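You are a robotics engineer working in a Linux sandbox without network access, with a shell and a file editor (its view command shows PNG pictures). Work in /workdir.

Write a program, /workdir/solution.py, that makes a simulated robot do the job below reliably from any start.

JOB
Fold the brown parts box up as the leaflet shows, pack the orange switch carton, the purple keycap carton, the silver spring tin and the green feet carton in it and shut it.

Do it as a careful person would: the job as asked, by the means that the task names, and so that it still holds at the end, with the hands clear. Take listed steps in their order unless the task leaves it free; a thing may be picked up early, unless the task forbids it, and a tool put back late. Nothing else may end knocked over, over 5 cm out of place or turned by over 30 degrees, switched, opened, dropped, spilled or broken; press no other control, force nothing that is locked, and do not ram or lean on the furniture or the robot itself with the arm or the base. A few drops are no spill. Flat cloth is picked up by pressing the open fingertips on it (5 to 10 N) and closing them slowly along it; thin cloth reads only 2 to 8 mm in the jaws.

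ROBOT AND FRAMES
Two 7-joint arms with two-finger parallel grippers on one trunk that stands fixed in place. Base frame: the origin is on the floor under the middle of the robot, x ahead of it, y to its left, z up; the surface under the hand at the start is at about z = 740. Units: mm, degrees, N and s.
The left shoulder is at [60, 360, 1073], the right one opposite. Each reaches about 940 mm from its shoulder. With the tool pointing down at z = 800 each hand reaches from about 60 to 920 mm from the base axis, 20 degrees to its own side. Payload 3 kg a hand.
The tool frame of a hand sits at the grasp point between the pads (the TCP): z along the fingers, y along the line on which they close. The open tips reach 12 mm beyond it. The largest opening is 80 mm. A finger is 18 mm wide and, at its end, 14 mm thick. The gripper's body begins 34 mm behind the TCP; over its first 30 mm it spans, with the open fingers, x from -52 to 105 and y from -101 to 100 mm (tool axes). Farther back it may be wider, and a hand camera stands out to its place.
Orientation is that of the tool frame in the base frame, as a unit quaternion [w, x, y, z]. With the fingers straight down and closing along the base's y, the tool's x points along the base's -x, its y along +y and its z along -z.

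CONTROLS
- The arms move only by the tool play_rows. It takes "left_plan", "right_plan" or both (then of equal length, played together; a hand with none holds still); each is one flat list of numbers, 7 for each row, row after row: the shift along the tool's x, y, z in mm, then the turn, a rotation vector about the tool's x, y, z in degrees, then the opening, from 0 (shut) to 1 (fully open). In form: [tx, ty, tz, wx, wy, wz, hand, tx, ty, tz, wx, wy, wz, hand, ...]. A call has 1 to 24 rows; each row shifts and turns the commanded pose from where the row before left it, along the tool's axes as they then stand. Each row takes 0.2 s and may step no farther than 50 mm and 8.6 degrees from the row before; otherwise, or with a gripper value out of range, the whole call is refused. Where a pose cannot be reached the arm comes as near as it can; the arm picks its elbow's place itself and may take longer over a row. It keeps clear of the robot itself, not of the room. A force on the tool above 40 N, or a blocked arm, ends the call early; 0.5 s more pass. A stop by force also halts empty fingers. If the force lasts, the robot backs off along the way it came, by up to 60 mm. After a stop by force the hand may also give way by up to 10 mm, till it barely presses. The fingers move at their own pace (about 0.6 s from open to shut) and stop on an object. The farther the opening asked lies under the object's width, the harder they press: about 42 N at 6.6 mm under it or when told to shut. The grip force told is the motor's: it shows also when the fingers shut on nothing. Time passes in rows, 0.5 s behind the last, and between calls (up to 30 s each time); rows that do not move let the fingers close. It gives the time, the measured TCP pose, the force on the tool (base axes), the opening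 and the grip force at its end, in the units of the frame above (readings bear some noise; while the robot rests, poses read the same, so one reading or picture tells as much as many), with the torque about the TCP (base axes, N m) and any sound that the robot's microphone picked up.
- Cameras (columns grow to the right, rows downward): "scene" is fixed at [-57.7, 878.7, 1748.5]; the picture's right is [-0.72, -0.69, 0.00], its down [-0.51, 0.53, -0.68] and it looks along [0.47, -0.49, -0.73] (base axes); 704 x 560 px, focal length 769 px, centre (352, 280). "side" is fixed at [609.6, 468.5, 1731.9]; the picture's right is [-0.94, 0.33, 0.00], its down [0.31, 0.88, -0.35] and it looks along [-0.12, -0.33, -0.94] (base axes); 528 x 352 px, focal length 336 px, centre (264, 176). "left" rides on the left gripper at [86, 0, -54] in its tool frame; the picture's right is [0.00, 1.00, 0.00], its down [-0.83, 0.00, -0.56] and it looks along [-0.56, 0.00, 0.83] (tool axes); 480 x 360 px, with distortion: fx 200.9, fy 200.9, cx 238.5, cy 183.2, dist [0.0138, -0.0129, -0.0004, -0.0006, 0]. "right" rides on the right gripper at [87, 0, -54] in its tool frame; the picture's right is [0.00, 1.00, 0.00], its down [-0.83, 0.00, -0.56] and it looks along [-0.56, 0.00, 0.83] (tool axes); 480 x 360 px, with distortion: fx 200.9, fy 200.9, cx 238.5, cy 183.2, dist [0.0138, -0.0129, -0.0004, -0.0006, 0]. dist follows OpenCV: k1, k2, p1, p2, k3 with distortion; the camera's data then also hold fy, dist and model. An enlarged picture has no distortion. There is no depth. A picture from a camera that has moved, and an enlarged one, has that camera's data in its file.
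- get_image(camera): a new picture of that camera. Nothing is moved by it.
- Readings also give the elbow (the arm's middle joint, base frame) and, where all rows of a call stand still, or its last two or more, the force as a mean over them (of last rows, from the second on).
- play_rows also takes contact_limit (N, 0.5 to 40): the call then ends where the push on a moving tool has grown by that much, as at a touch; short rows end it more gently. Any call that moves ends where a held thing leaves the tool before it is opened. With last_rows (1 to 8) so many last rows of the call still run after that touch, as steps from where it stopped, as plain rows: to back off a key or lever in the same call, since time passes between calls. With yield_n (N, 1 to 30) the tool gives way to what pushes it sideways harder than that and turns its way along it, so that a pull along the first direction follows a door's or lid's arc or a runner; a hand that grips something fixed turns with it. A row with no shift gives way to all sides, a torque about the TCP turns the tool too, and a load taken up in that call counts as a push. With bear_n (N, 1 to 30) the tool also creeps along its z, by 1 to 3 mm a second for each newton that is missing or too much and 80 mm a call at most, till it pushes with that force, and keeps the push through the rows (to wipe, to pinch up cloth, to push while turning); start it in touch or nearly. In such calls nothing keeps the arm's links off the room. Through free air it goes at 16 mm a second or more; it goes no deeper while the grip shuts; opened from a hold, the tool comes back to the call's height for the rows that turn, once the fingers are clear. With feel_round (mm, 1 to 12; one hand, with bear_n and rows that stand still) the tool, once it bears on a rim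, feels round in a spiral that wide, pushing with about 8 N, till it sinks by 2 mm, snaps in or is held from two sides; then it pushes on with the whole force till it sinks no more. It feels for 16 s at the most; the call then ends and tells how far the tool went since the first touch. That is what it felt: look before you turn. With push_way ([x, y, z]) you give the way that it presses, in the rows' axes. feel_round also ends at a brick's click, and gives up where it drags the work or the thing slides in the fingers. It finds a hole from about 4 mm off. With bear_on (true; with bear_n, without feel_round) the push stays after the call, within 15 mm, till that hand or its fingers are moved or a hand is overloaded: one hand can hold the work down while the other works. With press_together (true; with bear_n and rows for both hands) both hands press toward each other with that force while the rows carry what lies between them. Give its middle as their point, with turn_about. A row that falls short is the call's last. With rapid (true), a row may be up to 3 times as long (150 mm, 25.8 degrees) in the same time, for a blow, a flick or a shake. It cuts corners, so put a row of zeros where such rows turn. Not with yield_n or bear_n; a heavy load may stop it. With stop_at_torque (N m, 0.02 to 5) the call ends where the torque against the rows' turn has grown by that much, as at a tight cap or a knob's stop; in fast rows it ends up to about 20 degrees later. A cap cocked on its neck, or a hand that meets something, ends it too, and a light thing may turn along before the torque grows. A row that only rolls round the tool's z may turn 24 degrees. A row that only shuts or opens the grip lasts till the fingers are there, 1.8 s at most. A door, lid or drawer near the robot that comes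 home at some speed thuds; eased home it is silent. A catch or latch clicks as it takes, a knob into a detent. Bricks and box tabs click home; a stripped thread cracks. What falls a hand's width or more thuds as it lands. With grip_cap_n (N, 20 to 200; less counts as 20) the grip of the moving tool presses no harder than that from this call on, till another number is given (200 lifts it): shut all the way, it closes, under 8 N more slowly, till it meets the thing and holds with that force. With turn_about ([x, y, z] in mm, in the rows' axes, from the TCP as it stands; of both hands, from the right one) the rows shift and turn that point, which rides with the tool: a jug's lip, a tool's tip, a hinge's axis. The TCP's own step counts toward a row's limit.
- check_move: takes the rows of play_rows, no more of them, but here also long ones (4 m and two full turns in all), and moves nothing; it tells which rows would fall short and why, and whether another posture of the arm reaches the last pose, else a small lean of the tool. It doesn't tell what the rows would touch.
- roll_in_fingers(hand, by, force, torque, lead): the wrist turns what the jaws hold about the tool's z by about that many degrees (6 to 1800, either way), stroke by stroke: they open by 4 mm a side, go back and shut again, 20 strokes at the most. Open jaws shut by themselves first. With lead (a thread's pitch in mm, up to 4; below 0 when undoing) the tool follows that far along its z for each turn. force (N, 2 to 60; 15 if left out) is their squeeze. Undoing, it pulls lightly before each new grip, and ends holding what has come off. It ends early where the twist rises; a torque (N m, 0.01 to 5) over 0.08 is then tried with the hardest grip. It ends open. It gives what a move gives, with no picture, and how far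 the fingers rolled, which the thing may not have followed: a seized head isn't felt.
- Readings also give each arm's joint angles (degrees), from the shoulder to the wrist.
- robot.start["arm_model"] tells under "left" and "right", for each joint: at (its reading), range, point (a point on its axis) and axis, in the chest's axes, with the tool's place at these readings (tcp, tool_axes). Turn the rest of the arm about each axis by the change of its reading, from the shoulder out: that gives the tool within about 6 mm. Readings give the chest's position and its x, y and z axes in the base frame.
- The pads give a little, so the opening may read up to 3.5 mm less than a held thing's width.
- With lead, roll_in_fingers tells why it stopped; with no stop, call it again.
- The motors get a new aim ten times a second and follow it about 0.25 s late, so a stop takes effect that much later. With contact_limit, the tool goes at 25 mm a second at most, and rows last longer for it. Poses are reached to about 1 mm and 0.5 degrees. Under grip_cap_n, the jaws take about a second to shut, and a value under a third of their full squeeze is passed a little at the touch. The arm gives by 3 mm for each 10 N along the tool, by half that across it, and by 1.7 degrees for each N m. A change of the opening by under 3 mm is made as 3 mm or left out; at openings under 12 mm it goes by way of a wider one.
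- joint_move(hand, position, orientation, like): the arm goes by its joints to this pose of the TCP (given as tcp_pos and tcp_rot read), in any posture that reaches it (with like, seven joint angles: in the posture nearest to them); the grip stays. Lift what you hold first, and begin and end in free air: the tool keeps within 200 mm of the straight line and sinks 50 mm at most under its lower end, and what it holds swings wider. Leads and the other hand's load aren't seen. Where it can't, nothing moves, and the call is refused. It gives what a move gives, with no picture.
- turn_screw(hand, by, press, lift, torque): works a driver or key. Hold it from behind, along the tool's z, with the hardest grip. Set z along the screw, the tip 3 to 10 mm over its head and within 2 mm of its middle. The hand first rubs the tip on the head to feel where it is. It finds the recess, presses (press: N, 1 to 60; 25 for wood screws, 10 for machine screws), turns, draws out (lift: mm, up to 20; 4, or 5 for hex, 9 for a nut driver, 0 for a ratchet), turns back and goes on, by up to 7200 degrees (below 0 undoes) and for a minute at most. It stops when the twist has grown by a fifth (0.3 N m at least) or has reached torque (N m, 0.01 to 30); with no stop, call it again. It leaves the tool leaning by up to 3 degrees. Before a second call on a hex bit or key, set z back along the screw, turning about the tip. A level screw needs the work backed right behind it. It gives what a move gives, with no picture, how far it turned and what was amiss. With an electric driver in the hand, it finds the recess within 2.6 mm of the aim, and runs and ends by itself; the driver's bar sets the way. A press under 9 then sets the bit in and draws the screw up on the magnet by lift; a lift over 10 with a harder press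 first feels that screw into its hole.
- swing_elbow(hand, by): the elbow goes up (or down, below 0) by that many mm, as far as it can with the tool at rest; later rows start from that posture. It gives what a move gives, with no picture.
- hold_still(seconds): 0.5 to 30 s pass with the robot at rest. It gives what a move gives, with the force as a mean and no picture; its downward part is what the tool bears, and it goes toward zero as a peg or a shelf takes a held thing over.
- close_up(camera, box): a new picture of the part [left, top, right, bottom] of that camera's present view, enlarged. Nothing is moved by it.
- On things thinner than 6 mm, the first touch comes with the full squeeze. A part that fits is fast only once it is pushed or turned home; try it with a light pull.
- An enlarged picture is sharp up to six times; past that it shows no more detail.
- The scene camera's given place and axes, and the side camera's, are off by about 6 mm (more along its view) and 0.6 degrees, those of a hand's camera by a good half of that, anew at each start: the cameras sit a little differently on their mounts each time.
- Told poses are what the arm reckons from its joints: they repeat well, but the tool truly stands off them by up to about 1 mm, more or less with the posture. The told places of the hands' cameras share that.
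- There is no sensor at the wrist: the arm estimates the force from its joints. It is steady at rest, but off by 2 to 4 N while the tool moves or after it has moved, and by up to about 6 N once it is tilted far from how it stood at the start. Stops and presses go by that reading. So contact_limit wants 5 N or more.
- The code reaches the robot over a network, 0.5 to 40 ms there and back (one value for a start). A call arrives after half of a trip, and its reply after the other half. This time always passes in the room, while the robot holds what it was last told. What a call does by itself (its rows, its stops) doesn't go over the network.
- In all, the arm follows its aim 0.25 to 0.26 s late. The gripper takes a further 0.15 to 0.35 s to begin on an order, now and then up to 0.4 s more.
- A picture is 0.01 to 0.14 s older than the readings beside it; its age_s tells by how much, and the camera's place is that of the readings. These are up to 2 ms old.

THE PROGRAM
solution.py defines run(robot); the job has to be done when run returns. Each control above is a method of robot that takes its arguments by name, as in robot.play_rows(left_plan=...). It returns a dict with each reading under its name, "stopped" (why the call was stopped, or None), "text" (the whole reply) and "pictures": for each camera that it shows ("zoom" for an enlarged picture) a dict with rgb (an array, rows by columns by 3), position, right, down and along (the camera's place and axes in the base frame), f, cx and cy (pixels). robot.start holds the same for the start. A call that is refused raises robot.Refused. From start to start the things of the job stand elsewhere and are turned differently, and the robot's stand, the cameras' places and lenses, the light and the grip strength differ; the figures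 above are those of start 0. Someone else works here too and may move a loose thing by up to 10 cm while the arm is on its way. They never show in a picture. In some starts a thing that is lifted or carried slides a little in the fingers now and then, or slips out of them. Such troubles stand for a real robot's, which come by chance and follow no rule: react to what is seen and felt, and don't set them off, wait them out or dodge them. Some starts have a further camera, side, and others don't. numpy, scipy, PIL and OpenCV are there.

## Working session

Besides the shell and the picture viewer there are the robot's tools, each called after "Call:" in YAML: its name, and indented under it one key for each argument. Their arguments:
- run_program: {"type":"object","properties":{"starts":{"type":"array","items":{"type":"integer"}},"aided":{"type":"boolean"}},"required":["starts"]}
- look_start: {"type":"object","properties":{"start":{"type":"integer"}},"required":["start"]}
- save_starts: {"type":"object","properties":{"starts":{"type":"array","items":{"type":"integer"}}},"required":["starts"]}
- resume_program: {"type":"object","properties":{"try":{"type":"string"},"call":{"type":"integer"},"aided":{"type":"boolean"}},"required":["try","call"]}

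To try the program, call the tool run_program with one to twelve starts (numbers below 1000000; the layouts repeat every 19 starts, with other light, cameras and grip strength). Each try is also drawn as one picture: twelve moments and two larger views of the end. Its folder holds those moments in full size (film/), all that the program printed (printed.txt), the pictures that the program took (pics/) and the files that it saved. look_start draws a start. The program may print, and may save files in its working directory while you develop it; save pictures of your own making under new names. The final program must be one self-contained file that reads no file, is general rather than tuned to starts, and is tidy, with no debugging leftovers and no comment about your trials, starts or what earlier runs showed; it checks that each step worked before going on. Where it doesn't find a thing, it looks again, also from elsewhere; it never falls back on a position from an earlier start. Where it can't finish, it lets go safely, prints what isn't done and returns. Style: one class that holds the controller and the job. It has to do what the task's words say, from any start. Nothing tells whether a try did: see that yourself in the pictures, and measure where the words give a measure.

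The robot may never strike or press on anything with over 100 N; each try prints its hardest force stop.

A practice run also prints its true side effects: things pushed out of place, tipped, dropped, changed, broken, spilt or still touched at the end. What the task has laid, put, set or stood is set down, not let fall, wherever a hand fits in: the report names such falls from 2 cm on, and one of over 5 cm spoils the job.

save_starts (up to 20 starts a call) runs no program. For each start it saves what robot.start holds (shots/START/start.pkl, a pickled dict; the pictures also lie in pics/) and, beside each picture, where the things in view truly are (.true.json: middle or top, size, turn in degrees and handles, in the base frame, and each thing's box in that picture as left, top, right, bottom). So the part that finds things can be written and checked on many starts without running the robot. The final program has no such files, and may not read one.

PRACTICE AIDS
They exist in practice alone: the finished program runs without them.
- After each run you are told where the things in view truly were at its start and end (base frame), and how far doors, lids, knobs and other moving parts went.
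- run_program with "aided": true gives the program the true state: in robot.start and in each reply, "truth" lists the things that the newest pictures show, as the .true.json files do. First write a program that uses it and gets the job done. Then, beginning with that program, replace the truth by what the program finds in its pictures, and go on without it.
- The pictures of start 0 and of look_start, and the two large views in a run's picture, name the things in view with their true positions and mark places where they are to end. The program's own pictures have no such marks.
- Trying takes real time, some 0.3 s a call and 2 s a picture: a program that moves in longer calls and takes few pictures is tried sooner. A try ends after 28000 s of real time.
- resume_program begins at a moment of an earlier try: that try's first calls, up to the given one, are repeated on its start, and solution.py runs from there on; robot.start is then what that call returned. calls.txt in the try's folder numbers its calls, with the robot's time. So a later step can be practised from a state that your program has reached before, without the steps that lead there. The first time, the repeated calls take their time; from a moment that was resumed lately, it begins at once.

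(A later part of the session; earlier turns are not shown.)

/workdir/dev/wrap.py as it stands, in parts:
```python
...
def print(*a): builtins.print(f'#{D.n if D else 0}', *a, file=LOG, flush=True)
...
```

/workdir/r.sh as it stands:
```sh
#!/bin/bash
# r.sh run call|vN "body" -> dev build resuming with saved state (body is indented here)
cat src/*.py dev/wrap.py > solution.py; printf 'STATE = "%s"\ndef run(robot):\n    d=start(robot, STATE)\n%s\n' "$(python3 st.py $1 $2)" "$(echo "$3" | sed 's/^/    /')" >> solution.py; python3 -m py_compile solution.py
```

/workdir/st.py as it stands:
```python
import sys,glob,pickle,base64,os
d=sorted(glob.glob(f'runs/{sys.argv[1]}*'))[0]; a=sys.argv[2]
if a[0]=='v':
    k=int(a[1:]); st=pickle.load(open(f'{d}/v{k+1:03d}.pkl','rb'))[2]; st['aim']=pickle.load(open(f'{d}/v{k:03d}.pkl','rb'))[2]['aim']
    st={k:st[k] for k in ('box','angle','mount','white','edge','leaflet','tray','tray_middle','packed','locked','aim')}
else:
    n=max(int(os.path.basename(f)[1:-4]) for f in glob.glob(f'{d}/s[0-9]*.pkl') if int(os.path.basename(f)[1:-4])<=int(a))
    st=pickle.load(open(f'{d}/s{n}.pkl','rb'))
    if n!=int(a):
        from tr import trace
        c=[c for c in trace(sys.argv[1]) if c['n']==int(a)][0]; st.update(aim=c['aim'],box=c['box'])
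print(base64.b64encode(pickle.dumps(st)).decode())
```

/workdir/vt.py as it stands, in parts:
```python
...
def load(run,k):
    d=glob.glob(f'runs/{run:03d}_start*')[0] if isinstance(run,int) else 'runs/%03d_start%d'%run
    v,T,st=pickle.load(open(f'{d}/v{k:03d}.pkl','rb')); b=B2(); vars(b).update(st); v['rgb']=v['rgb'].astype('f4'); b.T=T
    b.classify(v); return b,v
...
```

Call:
run_program:
  starts: [1007,1008,1009,1010,1011,1012,1013,1014,1015,1016]

```text
start 1007: the program ran to its end; ended at 888 s after 532 calls; force stops 0; side effects: none; picture: runs/102_start1007/film.png
truly, at the start (base frame, mm): brown parts box middle [546.0, 277.0, 741.0], turned -4.0 degrees; orange switch carton middle [519.0, -182.0, 754.0], turned 157.0 degrees; brown parts box inside top [546.0, 278.0, 743.0], turned -4.0 degrees; purple keycap carton middle [467.0, -73.0, 753.0], turned 150.0 degrees; silver spring tin middle [557.0, -116.0, 753.0], turned 154.0 degrees; green feet carton middle [429.0, -139.0, 753.0], turned 160.0 degrees; brown parts box back wall middle [552.0, 363.0, 741.0], turned to -0.0 degrees (shut 90.0, open 0.0); brown parts box right back ear middle [673.0, 353.0, 741.0], turned to 0.0 degrees (shut 90.0, open 0.0); brown parts box lid middle [558.0, 443.0, 741.0], turned to -0.0 degrees (shut 90.0, open 0.0); brown parts box right lid wing middle [668.0, 438.0, 741.0], turned to 0.0 degrees (shut 90.0, open 0.0); brown parts box right side middle [667.0, 268.0, 741.0], turned to 0.0 degrees (shut 90.0, open 0.0); brown parts box left back ear middle [431.0, 371.0, 741.0], turned to 0.0 degrees (shut 90.0, open 0.0); brown parts box lid flap middle [563.0, 520.0, 741.0], turned to 0.0 degrees (shut 90.0, open 0.0); brown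 parts box left lid wing middle [448.0, 454.0, 741.0], turned to 0.0 degrees (shut 90.0, open 0.0); brown parts box front wall middle [540.0, 191.0, 741.0], turned to -0.0 degrees (shut 90.0, open 0.0); brown parts box left side middle [425.0, 285.0, 741.0], turned to 0.0 degrees (shut 90.0, open 0.0)
truly, at the end (base frame, mm): brown parts box middle [507.0, 145.0, 741.0], turned -25.0 degrees; orange switch carton middle [517.0, 169.0, 753.0], turned -25.0 degrees; brown parts box inside top [507.0, 146.0, 743.0], turned -25.0 degrees; purple keycap carton middle [499.0, 126.0, 752.0], turned 155.0 degrees; silver spring tin middle [564.0, 116.0, 752.0], turned 155.0 degrees; green feet carton middle [450.0, 172.0, 752.0], turned 65.0 degrees; brown parts box wall top middle [482.0, 91.0, 791.0], turned to 79.8 degrees (shut 90.0, open 0.0); brown parts box right front ear middle [543.0, 63.0, 766.0], turned to 89.6 degrees (shut 90.0, open 0.0); brown parts box front wall middle [481.0, 88.0, 766.0], turned to 89.5 degrees (shut 90.0, open 0.0); brown parts box inner wall middle [484.0, 95.0, 768.0], turned to 99.2 degrees (shut 90.0, open 0.0); brown parts box lid flap middle [486.0, 99.0, 765.0], turned to 84.9 degrees (shut 90.0, open 0.0); brown parts box lid middle [510.0, 151.0, 788.0], turned to 94.9 degrees (shut 90.0, open 0.0); brown parts box right lid wing middle [592.0, 111.0, 770.0], turned to 90.0 degrees (shut 90.0, open 0.0); brown parts box right side middle [594.0, 104.0, 766.0], turned to 89.7 degrees (shut 90.0, open 0.0); brown parts box left front ear middle [421.0, 120.0, 766.0], turned to 89.6 degrees (shut 90.0, open 0.0); brown parts box left back ear middle [468.0, 226.0, 766.0], turned to 89.7 degrees (shut 90.0, open 0.0)
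truly, parts that move: brown parts box back wall turns from 90 (shut) to 0 (open) degrees: -0 at the start, -1.1 to 90.5 on the way, 87.6 at the end; brown parts box right back ear turns from 90 (shut) to 0 (open) degrees: 0 at the start, -11.1 to 144.9 on the way, 90 at the end; brown parts box lid turns from 90 (shut) to 0 (open) degrees: -0 at the start, -0.8 to 94.9 on the way, 94.9 at the end; brown parts box right lid wing turns from 90 (shut) to 0 (open) degrees: 0 at the start, 0 to 153.1 on the way, 90 at the end; brown parts box right side turns from 90 (shut) to 0 (open) degrees: 0 at the start, 0 to 139.9 on the way, 89.7 at the end; brown parts box left back ear turns from 90 (shut) to 0 (open) degrees: 0 at the start, -6.4 to 145.5 on the way, 89.7 at the end; brown parts box lid flap turns from 90 (shut) to 0 (open) degrees: 0 at the start, -0.4 to 121.4 on the way, 84.9 at the end; brown parts box left lid wing turns from 90 (shut) to 0 (open) degrees: 0 at the start, 0 to 154.4 on the way, 90.8 at the end
The box is folded, packed and shut.

start 1008: the program ran to its end; ended at 927 s after 564 calls; force stops 0; side effects: none; picture: runs/102_start1008/film.png
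truly, at the start (base frame, mm): brown parts box middle [487.0, 187.0, 741.0], turned 44.0 degrees; orange switch carton middle [433.0, -98.0, 754.0], turned -7.0 degrees; brown parts box inside top [486.0, 189.0, 743.0], turned 44.0 degrees; purple keycap carton middle [514.0, -190.0, 753.0], turned -14.0 degrees; silver spring tin middle [415.0, -172.0, 753.0], turned -10.0 degrees; green feet carton middle [532.0, -116.0, 753.0], turned -4.0 degrees; brown parts box right side middle [574.0, 272.0, 741.0], turned to 0.0 degrees (shut 90.0, open 0.0); brown parts box right front ear middle [635.0, 209.0, 741.0], turned to -0.0 degrees (shut 90.0, open 0.0); brown parts box right back ear middle [514.0, 333.0, 741.0], turned to 0.0 degrees (shut 90.0, open 0.0); brown parts box front wall middle [547.0, 126.0, 741.0], turned to -0.0 degrees (shut 90.0, open 0.0); brown parts box wall top middle [567.0, 106.0, 741.0], turned to -0.0 degrees (shut 90.0, open 0.0); brown parts box back wall middle [427.0, 249.0, 741.0], turned to -0.0 degrees (shut 90.0, open 0.0); brown parts box inner wall middle [586.0, 86.0, 741.0], turned to -0.0 degrees (shut 90.0, open 0.0); brown parts box right lid wing middle [448.0, 386.0, 741.0], turned to 0.0 degrees (shut 90.0, open 0.0); blue order tray middle [471.0, -144.0, 746.0], turned -10.0 degrees; brown parts box lid middle [371.0, 308.0, 741.0], turned to -0.0 degrees (shut 90.0, open 0.0)
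truly, at the end (base frame, mm): brown parts box middle [499.0, 146.0, 741.0], turned -24.0 degrees; orange switch carton middle [512.0, 169.0, 753.0], turned 156.0 degrees; brown parts box inside top [500.0, 147.0, 743.0], turned -24.0 degrees; purple keycap carton middle [491.0, 126.0, 752.0], turned -24.0 degrees; silver spring tin middle [558.0, 118.0, 752.0], turned -9.0 degrees; green feet carton middle [442.0, 172.0, 752.0], turned -114.0 degrees; brown parts box wall top middle [476.0, 92.0, 791.0], turned to 82.7 degrees (shut 90.0, open 0.0); brown parts box front wall middle [475.0, 89.0, 766.0], turned to 89.5 degrees (shut 90.0, open 0.0); brown parts box inner wall middle [478.0, 95.0, 767.0], turned to 96.4 degrees (shut 90.0, open 0.0); brown parts box lid flap middle [479.0, 100.0, 765.0], turned to 84.7 degrees (shut 90.0, open 0.0); brown parts box lid middle [502.0, 152.0, 788.0], turned to 95.0 degrees (shut 90.0, open 0.0); brown parts box right lid wing middle [586.0, 113.0, 770.0], turned to 89.9 degrees (shut 90.0, open 0.0); brown parts box right side middle [588.0, 107.0, 766.0], turned to 89.7 degrees (shut 90.0, open 0.0); brown parts box left front ear middle [414.0, 119.0, 766.0], turned to 89.6 degrees (shut 90.0, open 0.0); brown parts box left back ear middle [459.0, 227.0, 766.0], turned to 89.4 degrees (shut 90.0, open 0.0); brown parts box back wall middle [524.0, 203.0, 766.0], turned to 87.6 degrees (shut 90.0, open 0.0)
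truly, parts that move: brown parts box right side turns from 90 (shut) to 0 (open) degrees: 0 at the start, 0 to 139.3 on the way, 89.7 at the end; brown parts box right front ear turns from 90 (shut) to 0 (open) degrees: -0 at the start, -9.9 to 144.5 on the way, 89.6 at the end; brown parts box right back ear turns from 90 (shut) to 0 (open) degrees: 0 at the start, -9.9 to 145.4 on the way, 89.3 at the end; brown parts box front wall turns from 90 (shut) to 0 (open) degrees: -0 at the start, -0 to 91 on the way, 89.5 at the end; brown parts box wall top turns from 90 (shut) to 0 (open) degrees: -0 at the start, -0 to 94.6 on the way, 82.7 at the end; brown parts box back wall turns from 90 (shut) to 0 (open) degrees: -0 at the start, -1.1 to 90.5 on the way, 87.6 at the end; brown parts box inner wall turns from 90 (shut) to 0 (open) degrees: -0 at the start, -0 to 108.9 on the way, 96.4 at the end; brown parts box right lid wing turns from 90 (shut) to 0 (open) degrees: 0 at the start, 0 to 153.2 on the way, 89.9 at the end
pack the purple keycap carton: the purple keycap carton has moved
The box is folded, packed and shut.

start 1009: the program ran to its end; ended at 920 s after 556 calls; force stops 1, the hardest at 40 N; side effects: none; picture: runs/102_start1009/film.png
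truly, at the start (base frame, mm): brown parts box middle [544.0, 262.0, 741.0], turned -35.0 degrees; orange switch carton middle [584.0, -211.0, 754.0], turned 143.0 degrees; brown parts box inside top [545.0, 263.0, 743.0], turned -35.0 degrees; purple keycap carton middle [561.0, -91.0, 753.0], turned 136.0 degrees; silver spring tin middle [637.0, -156.0, 753.0], turned 140.0 degrees; green feet carton middle [508.0, -146.0, 753.0], turned 146.0 degrees; brown parts box back wall middle [593.0, 333.0, 741.0], turned to -0.0 degrees (shut 90.0, open 0.0); brown parts box lid middle [640.0, 399.0, 741.0], turned to -0.0 degrees (shut 90.0, open 0.0); brown parts box left back ear middle [494.0, 401.0, 741.0], turned to 0.0 degrees (shut 90.0, open 0.0); brown parts box right back ear middle [692.0, 263.0, 741.0], turned to 0.0 degrees (shut 90.0, open 0.0); brown parts box left lid wing middle [551.0, 464.0, 741.0], turned to 0.0 degrees (shut 90.0, open 0.0); brown parts box left side middle [444.0, 331.0, 741.0], turned to 0.0 degrees (shut 90.0, open 0.0); brown parts box right lid wing middle [731.0, 338.0, 741.0], turned to 0.0 degrees (shut 90.0, open 0.0); brown parts box right side middle [643.0, 192.0, 741.0], turned to 0.0 degrees (shut 90.0, open 0.0); brown parts box lid flap middle [683.0, 462.0, 741.0], turned to 0.0 degrees (shut 90.0, open 0.0); brown parts box front wall middle [494.0, 191.0, 741.0], turned to -0.0 degrees (shut 90.0, open 0.0)
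truly, at the end (base frame, mm): brown parts box middle [502.0, 149.0, 741.0], turned -25.0 degrees; orange switch carton middle [514.0, 175.0, 753.0], turned -24.0 degrees; brown parts box inside top [503.0, 151.0, 743.0], turned -25.0 degrees; purple keycap carton middle [493.0, 130.0, 752.0], turned 155.0 degrees; silver spring tin middle [559.0, 121.0, 752.0], turned 141.0 degrees; green feet carton middle [446.0, 178.0, 752.0], turned 65.0 degrees; brown parts box wall top middle [478.0, 96.0, 791.0], turned to 79.0 degrees (shut 90.0, open 0.0); brown parts box right front ear middle [539.0, 68.0, 766.0], turned to 89.6 degrees (shut 90.0, open 0.0); brown parts box front wall middle [477.0, 93.0, 766.0], turned to 89.5 degrees (shut 90.0, open 0.0); brown parts box inner wall middle [480.0, 100.0, 768.0], turned to 100.0 degrees (shut 90.0, open 0.0); brown parts box lid flap middle [482.0, 104.0, 766.0], turned to 84.9 degrees (shut 90.0, open 0.0); brown parts box lid middle [505.0, 156.0, 788.0], turned to 94.8 degrees (shut 90.0, open 0.0); brown parts box right lid wing middle [588.0, 116.0, 770.0], turned to 89.5 degrees (shut 90.0, open 0.0); brown parts box right side middle [590.0, 109.0, 766.0], turned to 89.7 degrees (shut 90.0, open 0.0); brown parts box left front ear middle [417.0, 124.0, 766.0], turned to 89.6 degrees (shut 90.0, open 0.0); brown parts box left back ear middle [464.0, 231.0, 766.0], turned to 89.6 degrees (shut 90.0, open 0.0)
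truly, parts that move: brown parts box back wall turns from 90 (shut) to 0 (open) degrees: -0 at the start, -1.2 to 90.5 on the way, 87.6 at the end; brown parts box lid turns from 90 (shut) to 0 (open) degrees: -0 at the start, -0.7 to 94.8 on the way, 94.8 at the end; brown parts box left back ear turns from 90 (shut) to 0 (open) degrees: 0 at the start, -10.9 to 145.1 on the way, 89.6 at the end; brown parts box right back ear turns from 90 (shut) to 0 (open) degrees: 0 at the start, -7.9 to 145.3 on the way, 89.4 at the end; brown parts box left lid wing turns from 90 (shut) to 0 (open) degrees: 0 at the start, 0 to 154.4 on the way, 90.8 at the end; brown parts box left side turns from 90 (shut) to 0 (open) degrees: 0 at the start, 0 to 139.8 on the way, 89.7 at the end; brown parts box right lid wing turns from 90 (shut) to 0 (open) degrees: 0 at the start, 0 to 152.2 on the way, 89.5 at the end; brown parts box right side turns from 90 (shut) to 0 (open) degrees: 0 at the start, 0 to 138.4 on the way, 89.7 at the end
raise the left lid wing: stopped in row 2 (left hand): the force on the tool passed its limit at 40 N (the readings are from after the stop); the commanded pose is now the measured one
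The box is folded, packed and shut.

start 1010: the program ran to its end; ended at 898 s after 549 calls; force stops 0; side effects: none; picture: runs/102_start1010/film.png
truly, at the start (base frame, mm): brown parts box middle [557.0, 257.0, 741.0], turned -7.0 degrees; orange switch carton middle [426.0, -258.0, 754.0], turned 150.0 degrees; brown parts box inside top [557.0, 259.0, 743.0], turned -7.0 degrees; purple keycap carton middle [388.0, -143.0, 753.0], turned 143.0 degrees; silver spring tin middle [472.0, -197.0, 753.0], turned 147.0 degrees; green feet carton middle [343.0, -204.0, 753.0], turned 153.0 degrees; blue order tray middle [409.0, -202.0, 746.0], turned 147.0 degrees; brown parts box front wall middle [547.0, 171.0, 741.0], turned to -0.0 degrees (shut 90.0, open 0.0); brown parts box back wall middle [567.0, 343.0, 741.0], turned to -0.0 degrees (shut 90.0, open 0.0); brown parts box right side middle [677.0, 243.0, 741.0], turned to 0.0 degrees (shut 90.0, open 0.0); brown parts box wall top middle [543.0, 144.0, 741.0], turned to -0.0 degrees (shut 90.0, open 0.0); brown parts box right front ear middle [667.0, 156.0, 741.0], turned to -0.0 degrees (shut 90.0, open 0.0); brown parts box right back ear middle [687.0, 328.0, 741.0], turned to 0.0 degrees (shut 90.0, open 0.0); brown parts box left side middle [436.0, 271.0, 741.0], turned to 0.0 degrees (shut 90.0, open 0.0); brown parts box inner wall middle [540.0, 116.0, 741.0], turned to -0.0 degrees (shut 90.0, open 0.0); brown parts box left front ear middle [426.0, 184.0, 741.0], turned to -0.0 degrees (shut 90.0, open 0.0)
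truly, at the end (base frame, mm): brown parts box middle [503.0, 147.0, 741.0], turned -24.0 degrees; orange switch carton middle [513.0, 172.0, 753.0], turned -24.0 degrees; purple keycap carton middle [494.0, 128.0, 752.0], turned 157.0 degrees; silver spring tin middle [560.0, 120.0, 752.0], turned 148.0 degrees; green feet carton middle [445.0, 174.0, 752.0], turned 65.0 degrees; brown parts box wall top middle [479.0, 94.0, 791.0], turned to 77.5 degrees (shut 90.0, open 0.0); brown parts box front wall middle [478.0, 90.0, 766.0], turned to 89.6 degrees (shut 90.0, open 0.0); brown parts box inner wall middle [481.0, 97.0, 768.0], turned to 101.5 degrees (shut 90.0, open 0.0); brown parts box lid flap middle [482.0, 101.0, 766.0], turned to 85.0 degrees (shut 90.0, open 0.0); brown parts box lid middle [506.0, 153.0, 788.0], turned to 94.7 degrees (shut 90.0, open 0.0); brown parts box right lid wing middle [589.0, 114.0, 770.0], turned to 89.8 degrees (shut 90.0, open 0.0); brown parts box right side middle [591.0, 108.0, 766.0], turned to 89.7 degrees (shut 90.0, open 0.0); brown parts box left front ear middle [417.0, 121.0, 766.0], turned to 89.6 degrees (shut 90.0, open 0.0); brown parts box left back ear middle [463.0, 228.0, 766.0], turned to 89.4 degrees (shut 90.0, open 0.0); brown parts box back wall middle [528.0, 204.0, 766.0], turned to 87.6 degrees (shut 90.0, open 0.0); brown parts box right back ear middle [590.0, 173.0, 766.0], turned to 89.4 degrees (shut 90.0, open 0.0)
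truly, parts that move: brown parts box front wall turns from 90 (shut) to 0 (open) degrees: -0 at the start, -0 to 91.2 on the way, 89.6 at the end; brown parts box back wall turns from 90 (shut) to 0 (open) degrees: -0 at the start, -1.1 to 90.5 on the way, 87.6 at the end; brown parts box right side turns from 90 (shut) to 0 (open) degrees: 0 at the start, 0 to 137.7 on the way, 89.7 at the end; brown parts box wall top turns from 90 (shut) to 0 (open) degrees: -0 at the start, -0 to 92.2 on the way, 77.5 at the end; brown parts box right front ear turns from 90 (shut) to 0 (open) degrees: -0 at the start, -6.6 to 144.5 on the way, 89.6 at the end; brown parts box right back ear turns from 90 (shut) to 0 (open) degrees: 0 at the start, -6.6 to 145.4 on the way, 89.4 at the end; brown parts box left side turns from 90 (shut) to 0 (open) degrees: 0 at the start, 0 to 137.6 on the way, 89.7 at the end; brown parts box inner wall turns from 90 (shut) to 0 (open) degrees: -0 at the start, -0 to 109.4 on the way, 101.5 at the end
pack the purple keycap carton: the purple keycap carton has moved
The box is folded, packed and shut.

start 1011: the program ran to its end; ended at 876 s after 529 calls; force stops 0; side effects: none; picture: runs/102_start1011/film.png
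truly, at the start (base frame, mm): brown parts box middle [554.0, 134.0, 741.0], turned -78.0 degrees; orange switch carton middle [437.0, -211.0, 754.0], turned 50.0 degrees; brown parts box inside top [556.0, 134.0, 743.0], turned -78.0 degrees; purple keycap carton middle [558.0, -193.0, 753.0], turned 43.0 degrees; silver spring tin middle [490.0, -266.0, 753.0], turned 47.0 degrees; green feet carton middle [505.0, -137.0, 753.0], turned 53.0 degrees; brown parts box front wall middle [470.0, 117.0, 741.0], turned to -0.0 degrees (shut 90.0, open 0.0); brown parts box wall top middle [442.0, 111.0, 741.0], turned to -0.0 degrees (shut 90.0, open 0.0); brown parts box inner wall middle [416.0, 106.0, 741.0], turned to -0.0 degrees (shut 90.0, open 0.0); brown parts box right side middle [579.0, 15.0, 741.0], turned to 0.0 degrees (shut 90.0, open 0.0); brown parts box right front ear middle [493.0, -2.0, 741.0], turned to -0.0 degrees (shut 90.0, open 0.0); brown parts box back wall middle [639.0, 151.0, 741.0], turned to -0.0 degrees (shut 90.0, open 0.0); brown parts box left side middle [530.0, 253.0, 741.0], turned to 0.0 degrees (shut 90.0, open 0.0); brown parts box left front ear middle [444.0, 235.0, 741.0], turned to -0.0 degrees (shut 90.0, open 0.0); blue order tray middle [496.0, -204.0, 746.0], turned 47.0 degrees; brown parts box right back ear middle [663.0, 33.0, 741.0], turned to 0.0 degrees (shut 90.0, open 0.0)
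truly, at the end (base frame, mm): brown parts box middle [502.0, 140.0, 741.0], turned -25.0 degrees; orange switch carton middle [513.0, 163.0, 753.0], turned -25.0 degrees; brown parts box inside top [503.0, 142.0, 743.0], turned -25.0 degrees; purple keycap carton middle [492.0, 120.0, 752.0], turned -25.0 degrees; silver spring tin middle [558.0, 112.0, 752.0], turned 48.0 degrees; green feet carton middle [444.0, 168.0, 752.0], turned -115.0 degrees; brown parts box wall top middle [478.0, 87.0, 791.0], turned to 82.1 degrees (shut 90.0, open 0.0); brown parts box right front ear middle [539.0, 59.0, 766.0], turned to 89.6 degrees (shut 90.0, open 0.0); brown parts box front wall middle [476.0, 84.0, 766.0], turned to 89.5 degrees (shut 90.0, open 0.0); brown parts box inner wall middle [479.0, 91.0, 767.0], turned to 97.0 degrees (shut 90.0, open 0.0); brown parts box lid flap middle [481.0, 95.0, 768.0], turned to 86.0 degrees (shut 90.0, open 0.0); brown parts box lid middle [505.0, 147.0, 789.0], turned to 93.8 degrees (shut 90.0, open 0.0); brown parts box right lid wing middle [588.0, 106.0, 771.0], turned to 90.1 degrees (shut 90.0, open 0.0); brown parts box right side middle [590.0, 100.0, 766.0], turned to 89.6 degrees (shut 90.0, open 0.0); brown parts box left front ear middle [417.0, 116.0, 766.0], turned to 89.6 degrees (shut 90.0, open 0.0); brown parts box left back ear middle [464.0, 223.0, 766.0], turned to 89.4 degrees (shut 90.0, open 0.0)
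truly, parts that move: brown parts box front wall turns from 90 (shut) to 0 (open) degrees: -0 at the start, -0 to 91.1 on the way, 89.5 at the end; brown parts box wall top turns from 90 (shut) to 0 (open) degrees: -0 at the start, -0 to 94.4 on the way, 82.1 at the end; brown parts box inner wall turns from 90 (shut) to 0 (open) degrees: -0 at the start, -0 to 108.7 on the way, 97 at the end; brown parts box right side turns from 90 (shut) to 0 (open) degrees: 0 at the start, 0 to 139.2 on the way, 89.6 at the end; brown parts box right front ear turns from 90 (shut) to 0 (open) degrees: -0 at the start, -9.8 to 144.7 on the way, 89.6 at the end; brown parts box back wall turns from 90 (shut) to 0 (open) degrees: -0 at the start, -1.1 to 90.5 on the way, 87.5 at the end; brown parts box left side turns from 90 (shut) to 0 (open) degrees: 0 at the start, 0 to 140.2 on the way, 89.6 at the end; brown parts box left front ear turns from 90 (shut) to 0 (open) degrees: -0 at the start, -11.8 to 144.4 on the way, 89.6 at the end
The box is folded, packed and shut.

start 1012: the program ran to its end; ended at 876 s after 530 calls; force stops 0; side effects: none; picture: runs/102_start1012/film.png
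truly, at the start (base frame, mm): brown parts box middle [642.0, 201.0, 741.0], turned -47.0 degrees; orange switch carton middle [608.0, -155.0, 754.0], turned -15.0 degrees; brown parts box inside top [643.0, 203.0, 743.0], turned -47.0 degrees; purple keycap carton middle [675.0, -257.0, 753.0], turned -22.0 degrees; silver spring tin middle [580.0, -226.0, 753.0], turned -18.0 degrees; green feet carton middle [703.0, -186.0, 753.0], turned -12.0 degrees; blue order tray middle [639.0, -205.0, 746.0], turned -18.0 degrees; brown parts box left front ear middle [495.0, 231.0, 741.0], turned to -0.0 degrees (shut 90.0, open 0.0); brown parts box front wall middle [578.0, 143.0, 741.0], turned to -0.0 degrees (shut 90.0, open 0.0); brown parts box wall top middle [558.0, 124.0, 741.0], turned to -0.0 degrees (shut 90.0, open 0.0); brown parts box inner wall middle [538.0, 105.0, 741.0], turned to -0.0 degrees (shut 90.0, open 0.0); brown parts box left side middle [559.0, 290.0, 741.0], turned to 0.0 degrees (shut 90.0, open 0.0); brown parts box left back ear middle [622.0, 348.0, 741.0], turned to 0.0 degrees (shut 90.0, open 0.0); brown parts box right front ear middle [660.0, 53.0, 741.0], turned to -0.0 degrees (shut 90.0, open 0.0); brown parts box back wall middle [705.0, 260.0, 741.0], turned to -0.0 degrees (shut 90.0, open 0.0); brown parts box right side middle [724.0, 113.0, 741.0], turned to 0.0 degrees (shut 90.0, open 0.0)
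truly, at the end (base frame, mm): brown parts box middle [553.0, 141.0, 741.0], turned -24.0 degrees; orange switch carton middle [562.0, 166.0, 753.0], turned 156.0 degrees; brown parts box inside top [554.0, 142.0, 743.0], turned -24.0 degrees; purple keycap carton middle [543.0, 123.0, 752.0], turned -25.0 degrees; silver spring tin middle [608.0, 114.0, 752.0], turned -17.0 degrees; green feet carton middle [494.0, 169.0, 752.0], turned -114.0 degrees; brown parts box wall top middle [529.0, 87.0, 791.0], turned to 79.4 degrees (shut 90.0, open 0.0); brown parts box right front ear middle [591.0, 60.0, 766.0], turned to 89.6 degrees (shut 90.0, open 0.0); brown parts box front wall middle [528.0, 84.0, 766.0], turned to 89.5 degrees (shut 90.0, open 0.0); brown parts box inner wall middle [531.0, 91.0, 768.0], turned to 99.6 degrees (shut 90.0, open 0.0); brown parts box lid flap middle [533.0, 95.0, 766.0], turned to 84.9 degrees (shut 90.0, open 0.0); brown parts box lid middle [556.0, 147.0, 788.0], turned to 94.8 degrees (shut 90.0, open 0.0); brown parts box right lid wing middle [639.0, 108.0, 770.0], turned to 90.3 degrees (shut 90.0, open 0.0); brown parts box right side middle [641.0, 101.0, 766.0], turned to 89.7 degrees (shut 90.0, open 0.0); brown parts box left back ear middle [514.0, 222.0, 766.0], turned to 89.6 degrees (shut 90.0, open 0.0); brown parts box back wall middle [579.0, 198.0, 766.0], turned to 87.6 degrees (shut 90.0, open 0.0)
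truly, parts that move: brown parts box left front ear turns from 90 (shut) to 0 (open) degrees: -0 at the start, -8 to 144.1 on the way, 89.6 at the end; brown parts box front wall turns from 90 (shut) to 0 (open) degrees: -0 at the start, -0 to 91.2 on the way, 89.5 at the end; brown parts box wall top turns from 90 (shut) to 0 (open) degrees: -0 at the start, -0 to 91.6 on the way, 79.4 at the end; brown parts box inner wall turns from 90 (shut) to 0 (open) degrees: -0 at the start, -0 to 108.9 on the way, 99.6 at the end; brown parts box left side turns from 90 (shut) to 0 (open) degrees: 0 at the start, 0 to 138.4 on the way, 89.7 at the end; brown parts box left back ear turns from 90 (shut) to 0 (open) degrees: 0 at the start, -8 to 145.6 on the way, 89.6 at the end; brown parts box right front ear turns from 90 (shut) to 0 (open) degrees: -0 at the start, -7.9 to 144.4 on the way, 89.6 at the end; brown parts box back wall turns from 90 (shut) to 0 (open) degrees: -0 at the start, -1.2 to 90.5 on the way, 87.6 at the end
The box is folded, packed and shut.

start 1013: the program ran to its end; ended at 944 s after 580 calls; force stops 0; side effects: none; picture: runs/102_start1013/film.png
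truly, at the start (base frame, mm): brown parts box middle [581.0, 241.0, 741.0], turned 57.0 degrees; orange switch carton middle [668.0, -126.0, 754.0], turned -25.0 degrees; brown parts box inside top [580.0, 242.0, 743.0], turned 57.0 degrees; purple keycap carton middle [717.0, -238.0, 753.0], turned -32.0 degrees; silver spring tin middle [628.0, -191.0, 753.0], turned -28.0 degrees; green feet carton middle [757.0, -173.0, 753.0], turned -22.0 degrees; brown parts box back wall middle [509.0, 288.0, 741.0], turned to -0.0 degrees (shut 90.0, open 0.0); brown parts box lid middle [441.0, 332.0, 741.0], turned to -0.0 degrees (shut 90.0, open 0.0); blue order tray middle [690.0, -181.0, 746.0], turned -28.0 degrees; brown parts box right back ear middle [576.0, 389.0, 741.0], turned to 0.0 degrees (shut 90.0, open 0.0); brown parts box left back ear middle [443.0, 187.0, 741.0], turned to 0.0 degrees (shut 90.0, open 0.0); brown parts box right side middle [648.0, 342.0, 741.0], turned to -0.0 degrees (shut 90.0, open 0.0); brown parts box left side middle [515.0, 139.0, 741.0], turned to 0.0 degrees (shut 90.0, open 0.0); brown parts box right lid wing middle [499.0, 426.0, 741.0], turned to 0.0 degrees (shut 90.0, open 0.0); brown parts box left lid wing middle [379.0, 242.0, 741.0], turned to 0.0 degrees (shut 90.0, open 0.0); brown parts box front wall middle [653.0, 193.0, 741.0], turned to -0.0 degrees (shut 90.0, open 0.0)
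truly, at the end (base frame, mm): brown parts box middle [535.0, 148.0, 741.0], turned -24.0 degrees; orange switch carton middle [545.0, 172.0, 753.0], turned 156.0 degrees; brown parts box inside top [536.0, 150.0, 743.0], turned -24.0 degrees; purple keycap carton middle [527.0, 129.0, 752.0], turned -24.0 degrees; silver spring tin middle [593.0, 120.0, 752.0], turned 38.0 degrees; green feet carton middle [478.0, 175.0, 752.0], turned -114.0 degrees; brown parts box wall top middle [511.0, 95.0, 791.0], turned to 78.5 degrees (shut 90.0, open 0.0); brown parts box right front ear middle [573.0, 67.0, 766.0], turned to 89.6 degrees (shut 90.0, open 0.0); brown parts box front wall middle [510.0, 92.0, 766.0], turned to 89.5 degrees (shut 90.0, open 0.0); brown parts box inner wall middle [513.0, 98.0, 768.0], turned to 100.5 degrees (shut 90.0, open 0.0); brown parts box lid flap middle [514.0, 102.0, 766.0], turned to 84.9 degrees (shut 90.0, open 0.0); brown parts box lid middle [538.0, 154.0, 788.0], turned to 94.8 degrees (shut 90.0, open 0.0); brown parts box right lid wing middle [621.0, 115.0, 770.0], turned to 89.6 degrees (shut 90.0, open 0.0); brown parts box right side middle [623.0, 108.0, 766.0], turned to 89.7 degrees (shut 90.0, open 0.0); brown parts box left front ear middle [450.0, 122.0, 766.0], turned to 89.6 degrees (shut 90.0, open 0.0); brown parts box left back ear middle [496.0, 230.0, 766.0], turned to 89.6 degrees (shut 90.0, open 0.0)
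truly, parts that move: brown parts box back wall turns from 90 (shut) to 0 (open) degrees: -0 at the start, -1.2 to 90.5 on the way, 87.6 at the end; brown parts box lid turns from 90 (shut) to 0 (open) degrees: -0 at the start, -0.6 to 94.8 on the way, 94.8 at the end; brown parts box right back ear turns from 90 (shut) to 0 (open) degrees: 0 at the start, -10 to 145.2 on the way, 89.5 at the end; brown parts box left back ear turns from 90 (shut) to 0 (open) degrees: 0 at the start, -10.9 to 144.4 on the way, 89.6 at the end; brown parts box right side turns from 90 (shut) to 0 (open) degrees: -0 at the start, -0 to 139.4 on the way, 89.7 at the end; brown parts box left side turns from 90 (shut) to 0 (open) degrees: 0 at the start, 0 to 139.8 on the way, 89.7 at the end; brown parts box right lid wing turns from 90 (shut) to 0 (open) degrees: 0 at the start, 0 to 152.6 on the way, 89.6 at the end; brown parts box left lid wing turns from 90 (shut) to 0 (open) degrees: 0 at the start, 0 to 153.8 on the way, 90.3 at the end
pack the silver spring tin: stopped in row 5 (right hand): the held thing left the tool; the commanded pose is now the measured one
pack the silver spring tin: the silver spring tin first had to be laid out flat
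The box is folded, packed and shut.

start 1014: the program ran to its end; ended at 881 s after 528 calls; force stops 0; side effects: none; picture: runs/102_start1014/film.png
truly, at the start (base frame, mm): brown parts box middle [555.0, 113.0, 741.0], turned -99.0 degrees; orange switch carton middle [617.0, -130.0, 754.0], turned -69.0 degrees; brown parts box inside top [556.0, 112.0, 743.0], turned -99.0 degrees; purple keycap carton middle [574.0, -244.0, 753.0], turned -76.0 degrees; silver spring tin middle [543.0, -149.0, 753.0], turned -72.0 degrees; green feet carton middle [648.0, -225.0, 753.0], turned -66.0 degrees; brown parts box back wall middle [640.0, 99.0, 741.0], turned to -0.0 degrees (shut 90.0, open 0.0); brown parts box lid middle [720.0, 85.0, 741.0], turned to -0.0 degrees (shut 90.0, open 0.0); brown parts box left back ear middle [659.0, 218.0, 741.0], turned to 0.0 degrees (shut 90.0, open 0.0); brown parts box left lid wing middle [740.0, 193.0, 741.0], turned to 0.0 degrees (shut 90.0, open 0.0); brown parts box left side middle [574.0, 232.0, 741.0], turned to 0.0 degrees (shut 90.0, open 0.0); brown parts box right back ear middle [620.0, -21.0, 741.0], turned to 0.0 degrees (shut 90.0, open 0.0); brown parts box lid flap middle [795.0, 73.0, 741.0], turned to 0.0 degrees (shut 90.0, open 0.0); brown parts box right lid wing middle [705.0, -23.0, 741.0], turned to 0.0 degrees (shut 90.0, open 0.0); brown parts box right side middle [535.0, -7.0, 741.0], turned to 0.0 degrees (shut 90.0, open 0.0); brown parts box front wall middle [470.0, 127.0, 741.0], turned to -0.0 degrees (shut 90.0, open 0.0)
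truly, at the end (base frame, mm): brown parts box middle [503.0, 145.0, 741.0], turned -24.0 degrees; orange switch carton middle [515.0, 170.0, 753.0], turned 155.0 degrees; brown parts box inside top [504.0, 146.0, 743.0], turned -24.0 degrees; purple keycap carton middle [495.0, 126.0, 752.0], turned -24.0 degrees; silver spring tin middle [561.0, 118.0, 752.0], turned -71.0 degrees; green feet carton middle [446.0, 172.0, 752.0], turned -115.0 degrees; brown parts box wall top middle [479.0, 91.0, 791.0], turned to 79.3 degrees (shut 90.0, open 0.0); brown parts box right front ear middle [541.0, 64.0, 766.0], turned to 89.6 degrees (shut 90.0, open 0.0); brown parts box front wall middle [478.0, 88.0, 766.0], turned to 89.5 degrees (shut 90.0, open 0.0); brown parts box inner wall middle [481.0, 95.0, 768.0], turned to 99.8 degrees (shut 90.0, open 0.0); brown parts box lid flap middle [482.0, 99.0, 766.0], turned to 84.9 degrees (shut 90.0, open 0.0); brown parts box lid middle [506.0, 151.0, 788.0], turned to 94.8 degrees (shut 90.0, open 0.0); brown parts box right lid wing middle [589.0, 112.0, 770.0], turned to 90.7 degrees (shut 90.0, open 0.0); brown parts box right side middle [591.0, 105.0, 766.0], turned to 89.7 degrees (shut 90.0, open 0.0); brown parts box left front ear middle [418.0, 119.0, 766.0], turned to 89.6 degrees (shut 90.0, open 0.0); brown parts box left back ear middle [463.0, 226.0, 766.0], turned to 89.6 degrees (shut 90.0, open 0.0)
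truly, parts that move: brown parts box back wall turns from 90 (shut) to 0 (open) degrees: -0 at the start, -1.1 to 90.5 on the way, 87.6 at the end; brown parts box lid turns from 90 (shut) to 0 (open) degrees: -0 at the start, -0.6 to 94.8 on the way, 94.8 at the end; brown parts box left back ear turns from 90 (shut) to 0 (open) degrees: 0 at the start, -8.6 to 145.4 on the way, 89.6 at the end; brown parts box left lid wing turns from 90 (shut) to 0 (open) degrees: 0 at the start, 0 to 153 on the way, 89.9 at the end; brown parts box left side turns from 90 (shut) to 0 (open) degrees: 0 at the start, 0 to 138.7 on the way, 89.7 at the end; brown parts box right back ear turns from 90 (shut) to 0 (open) degrees: 0 at the start, -6.2 to 145.3 on the way, 89.3 at the end; brown parts box lid flap turns from 90 (shut) to 0 (open) degrees: 0 at the start, -0.3 to 124.3 on the way, 84.9 at the end; brown parts box right lid wing turns from 90 (shut) to 0 (open) degrees: 0 at the start, 0 to 154.8 on the way, 90.7 at the end
The box is folded, packed and shut.

start 1015: the program ran to its end; ended at 873 s after 529 calls; force stops 0; side effects: none; picture: runs/102_start1015/film.png
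truly, at the start (base frame, mm): brown parts box middle [525.0, 262.0, 741.0], turned -41.0 degrees; orange switch carton middle [463.0, -223.0, 754.0], turned 103.0 degrees; brown parts box inside top [526.0, 263.0, 743.0], turned -41.0 degrees; purple keycap carton middle [522.0, -117.0, 753.0], turned 96.0 degrees; silver spring tin middle [539.0, -215.0, 753.0], turned 100.0 degrees; green feet carton middle [446.0, -125.0, 753.0], turned 106.0 degrees; brown parts box right side middle [617.0, 183.0, 741.0], turned to 0.0 degrees (shut 90.0, open 0.0); brown parts box right front ear middle [560.0, 117.0, 741.0], turned to -0.0 degrees (shut 90.0, open 0.0); brown parts box right back ear middle [673.0, 248.0, 741.0], turned to 0.0 degrees (shut 90.0, open 0.0); brown parts box front wall middle [469.0, 197.0, 741.0], turned to -0.0 degrees (shut 90.0, open 0.0); brown parts box back wall middle [581.0, 328.0, 741.0], turned to -0.0 degrees (shut 90.0, open 0.0); brown parts box wall top middle [451.0, 176.0, 741.0], turned to -0.0 degrees (shut 90.0, open 0.0); brown parts box inner wall middle [433.0, 155.0, 741.0], turned to -0.0 degrees (shut 90.0, open 0.0); brown parts box right lid wing middle [719.0, 319.0, 741.0], turned to 0.0 degrees (shut 90.0, open 0.0); brown parts box lid middle [634.0, 389.0, 741.0], turned to -0.0 degrees (shut 90.0, open 0.0); brown parts box left side middle [433.0, 341.0, 741.0], turned to 0.0 degrees (shut 90.0, open 0.0)
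truly, at the end (base frame, mm): brown parts box middle [500.0, 148.0, 741.0], turned -25.0 degrees; orange switch carton middle [510.0, 173.0, 753.0], turned -25.0 degrees; purple keycap carton middle [490.0, 129.0, 752.0], turned 155.0 degrees; silver spring tin middle [558.0, 121.0, 752.0], turned 100.0 degrees; green feet carton middle [444.0, 176.0, 752.0], turned 65.0 degrees; brown parts box wall top middle [476.0, 95.0, 791.0], turned to 83.6 degrees (shut 90.0, open 0.0); brown parts box front wall middle [474.0, 92.0, 766.0], turned to 89.4 degrees (shut 90.0, open 0.0); brown parts box inner wall middle [477.0, 98.0, 767.0], turned to 95.5 degrees (shut 90.0, open 0.0); brown parts box lid flap middle [479.0, 102.0, 765.0], turned to 84.6 degrees (shut 90.0, open 0.0); brown parts box lid middle [503.0, 154.0, 788.0], turned to 95.1 degrees (shut 90.0, open 0.0); brown parts box right lid wing middle [586.0, 114.0, 770.0], turned to 89.9 degrees (shut 90.0, open 0.0); brown parts box right side middle [588.0, 107.0, 766.0], turned to 89.7 degrees (shut 90.0, open 0.0); brown parts box left front ear middle [414.0, 123.0, 766.0], turned to 89.6 degrees (shut 90.0, open 0.0); brown parts box left back ear middle [462.0, 230.0, 766.0], turned to 89.6 degrees (shut 90.0, open 0.0); brown parts box back wall middle [526.0, 205.0, 766.0], turned to 87.6 degrees (shut 90.0, open 0.0); blue order tray middle [493.0, -173.0, 746.0], turned 100.0 degrees
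truly, parts that move: brown parts box right side turns from 90 (shut) to 0 (open) degrees: 0 at the start, 0 to 137.7 on the way, 89.7 at the end; brown parts box right front ear turns from 90 (shut) to 0 (open) degrees: -0 at the start, -6.5 to 144.8 on the way, 89.6 at the end; brown parts box right back ear turns from 90 (shut) to 0 (open) degrees: 0 at the start, -6.5 to 145 on the way, 89.3 at the end; brown parts box front wall turns from 90 (shut) to 0 (open) degrees: -0 at the start, -0 to 91.2 on the way, 89.4 at the end; brown parts box back wall turns from 90 (shut) to 0 (open) degrees: -0 at the start, -1.1 to 90.5 on the way, 87.6 at the end; brown parts box wall top turns from 90 (shut) to 0 (open) degrees: -0 at the start, -0 to 95.5 on the way, 83.6 at the end; brown parts box inner wall turns from 90 (shut) to 0 (open) degrees: -0 at the start, -0 to 108.8 on the way, 95.5 at the end; brown parts box right lid wing turns from 90 (shut) to 0 (open) degrees: 0 at the start, 0 to 152.9 on the way, 89.9 at the end
The box is folded, packed and shut.

start 1016: the program ran to its end; ended at 911 s after 547 calls; force stops 0; side effects: none; picture: runs/102_start1016/film.png
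truly, at the start (base frame, mm): brown parts box middle [470.0, 262.0, 741.0], turned -133.0 degrees; orange switch carton middle [456.0, -127.0, 754.0], turned -45.0 degrees; brown parts box inside top [471.0, 261.0, 743.0], turned -133.0 degrees; purple keycap carton middle [464.0, -248.0, 753.0], turned -52.0 degrees; silver spring tin middle [397.0, -174.0, 753.0], turned -48.0 degrees; green feet carton middle [523.0, -201.0, 753.0], turned -42.0 degrees; brown parts box back wall middle [532.0, 203.0, 741.0], turned to -0.0 degrees (shut 90.0, open 0.0); brown parts box lid middle [591.0, 147.0, 741.0], turned to -0.0 degrees (shut 90.0, open 0.0); brown parts box left back ear middle [615.0, 291.0, 741.0], turned to 0.0 degrees (shut 90.0, open 0.0); brown parts box left lid wing middle [669.0, 225.0, 741.0], turned to 0.0 degrees (shut 90.0, open 0.0); brown parts box lid flap middle [647.0, 95.0, 741.0], turned to 0.0 degrees (shut 90.0, open 0.0); brown parts box left side middle [553.0, 350.0, 741.0], turned to 0.0 degrees (shut 90.0, open 0.0); brown parts box right lid wing middle [518.0, 65.0, 741.0], turned to 0.0 degrees (shut 90.0, open 0.0); brown parts box right back ear middle [449.0, 115.0, 741.0], turned to 0.0 degrees (shut 90.0, open 0.0); blue order tray middle [458.0, -186.0, 746.0], turned -48.0 degrees; brown parts box right side middle [387.0, 174.0, 741.0], turned to 0.0 degrees (shut 90.0, open 0.0)
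truly, at the end (base frame, mm): brown parts box middle [498.0, 146.0, 741.0], turned -24.0 degrees; orange switch carton middle [508.0, 171.0, 753.0], turned 156.0 degrees; brown parts box inside top [499.0, 147.0, 743.0], turned -24.0 degrees; purple keycap carton middle [490.0, 128.0, 752.0], turned -24.0 degrees; silver spring tin middle [555.0, 119.0, 752.0], turned -47.0 degrees; green feet carton middle [442.0, 172.0, 752.0], turned -114.0 degrees; brown parts box wall top middle [474.0, 92.0, 791.0], turned to 82.9 degrees (shut 90.0, open 0.0); brown parts box right front ear middle [536.0, 65.0, 766.0], turned to 89.6 degrees (shut 90.0, open 0.0); brown parts box front wall middle [473.0, 89.0, 766.0], turned to 89.5 degrees (shut 90.0, open 0.0); brown parts box inner wall middle [476.0, 96.0, 767.0], turned to 96.2 degrees (shut 90.0, open 0.0); brown parts box lid flap middle [478.0, 100.0, 765.0], turned to 84.7 degrees (shut 90.0, open 0.0); brown parts box lid middle [501.0, 152.0, 788.0], turned to 95.0 degrees (shut 90.0, open 0.0); brown parts box right lid wing middle [584.0, 112.0, 770.0], turned to 90.0 degrees (shut 90.0, open 0.0); brown parts box right side middle [586.0, 106.0, 766.0], turned to 89.7 degrees (shut 90.0, open 0.0); brown parts box left front ear middle [413.0, 120.0, 766.0], turned to 89.6 degrees (shut 90.0, open 0.0); brown parts box left back ear middle [460.0, 227.0, 766.0], turned to 89.6 degrees (shut 90.0, open 0.0)
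truly, parts that move: brown parts box back wall turns from 90 (shut) to 0 (open) degrees: -0 at the start, -1.1 to 90.5 on the way, 87.6 at the end; brown parts box lid turns from 90 (shut) to 0 (open) degrees: -0 at the start, -0.7 to 95 on the way, 95 at the end; brown parts box left back ear turns from 90 (shut) to 0 (open) degrees: 0 at the start, -10.5 to 145.3 on the way, 89.6 at the end; brown parts box left lid wing turns from 90 (shut) to 0 (open) degrees: 0 at the start, 0 to 154 on the way, 90.6 at the end; brown parts box lid flap turns from 90 (shut) to 0 (open) degrees: 0 at the start, 0 to 122.8 on the way, 84.7 at the end; brown parts box left side turns from 90 (shut) to 0 (open) degrees: 0 at the start, 0 to 139.6 on the way, 89.7 at the end; brown parts box right lid wing turns from 90 (shut) to 0 (open) degrees: 0 at the start, 0 to 153 on the way, 90 at the end; brown parts box right back ear turns from 90 (shut) to 0 (open) degrees: 0 at the start, -9.8 to 145 on the way, 89.4 at the end
The box is folded, packed and shut.
```

```bash
cd /workdir; cp solution.py solution_102.py
cat > tmp/s.py <<'E'
import glob,pickle
for d in sorted(glob.glob('runs/097_start*')):
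    s=[];
    for f in sorted(glob.glob(d+'/v*.pkl'))[33:]:
        T=pickle.load(open(f,'rb'))[1]; w=T['wall top']['now']
        if not s or abs(s[-1][1]-w)>.4: s.append((f[-7:-4],w))
    print(d[9:],len(open(d+'/calls.txt').readlines()),' '.join(f'{k}:{w}' for k,w in s if w>60))
E
python3 tmp/s.py; tail -2 runs/097_start39/calls.txt; ls runs/097_start39/s*.pkl | tr '\n' ' ' | sed 's/runs.097_start39.//g'; grep -n "raise the left lid wing" -B1 runs/102_start1009/printed.txt | cut -c1-100; grep -n -i "stop" runs/102_start1009/calls.txt | cut -c1-200
```

```text
start111 528 035:84.5 039:83.3 051:82.0 055:80.1 095:80.9
start131 531 035:82.8 039:81.6 051:81.1 055:80.0
start135 624 051:82.8 055:81.6 067:80.5 071:78.8 111:79.4
start164 554 035:84.0 039:83.0 051:81.9 055:80.1
start184 528 035:82.3 039:81.7 051:81.0 055:79.8
start19 530 035:83.1 039:82.0 051:80.8 055:79.7
start193 602 035:81.8 039:80.8 051:79.9 055:78.6
start39 528 035:82.3 039:81.1 051:80.0 055:78.4 095:78.9
start64 534 039:81.4 043:80.0 055:78.8 059:76.8 099:77.3
start90 323 
527 872.3 s joint_move
528 873.4 s joint_move
s121.pkl s154.pkl s18.pkl s187.pkl s203.pkl s237.pkl s254.pkl s296.pkl s338.pkl s355.pkl s381.pkl s411.pkl s440.pkl s469.pkl s498.pkl s528.pkl s61.pkl s78.pkl 1:raise the left lid wing: stopped in row 2 (left hand): the force on the tool passed its limit at 4
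```

View /workdir/runs/102_start1010/film.png

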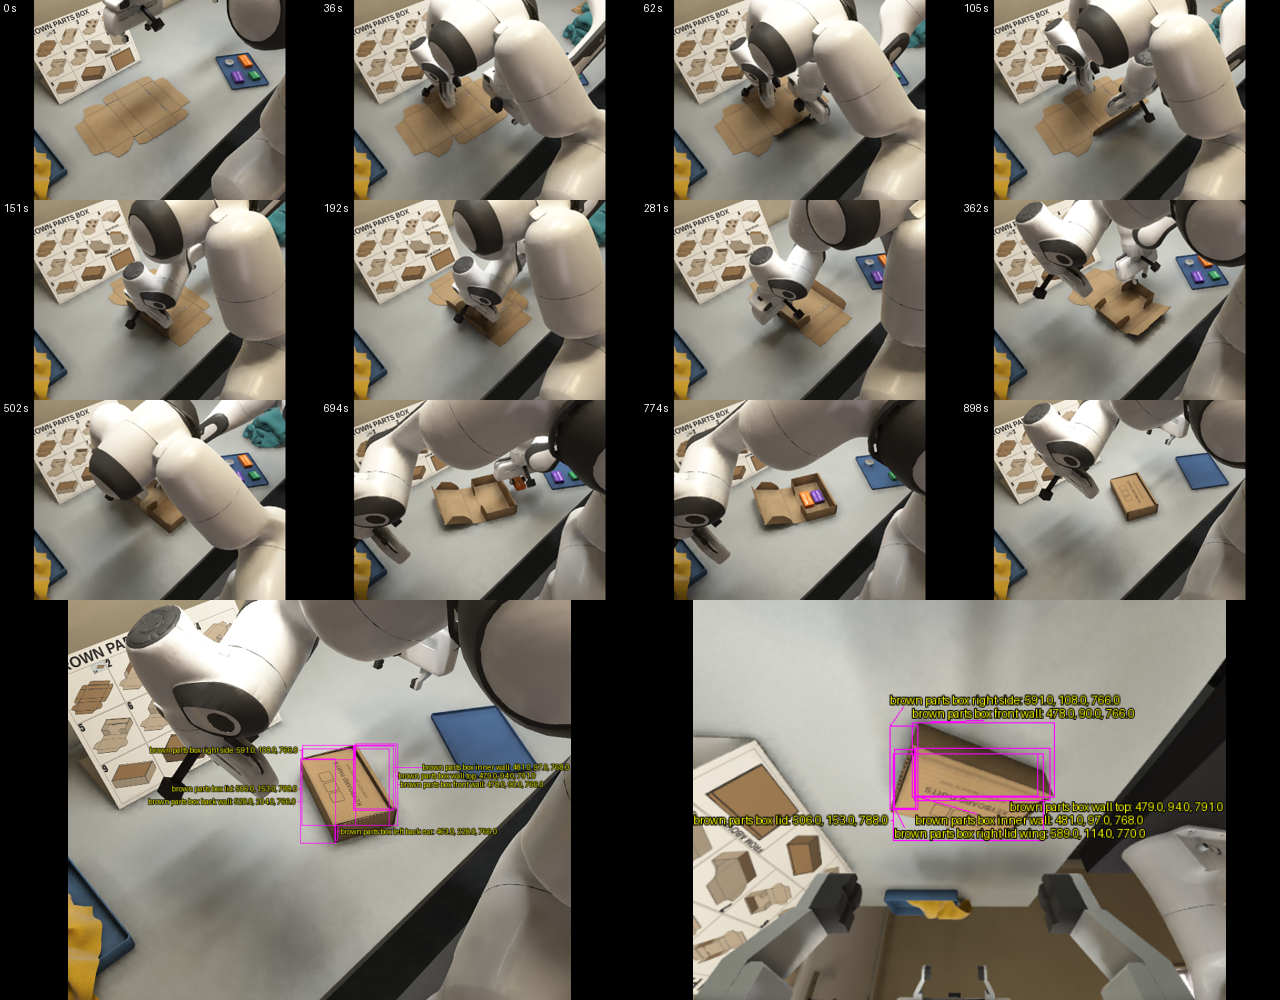

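```bash
cd /workdir; ./r.sh 097_start64 534 "d.stand_aside('left'); d.untouched=False
def on(y,z): return tip((0,y,z),tool(270),OPEN)
d.hover('right',on(-48,62),100)
verb(('front wall','wall top','inner wall','lid'),('right','left'))
d.move('right',[on(-48,58)],20)
for z in range(54,36,-2):
    d.move('right',[on(-48,z)],1); print(d.force('right'))
    if d.force('right')[2]>29: break
d.wait(8); d.nudge('right')
d.move('right',[on(-48,60)],3); d.wait(10); d.rise('right',130)"
```

```text
(no output)
```

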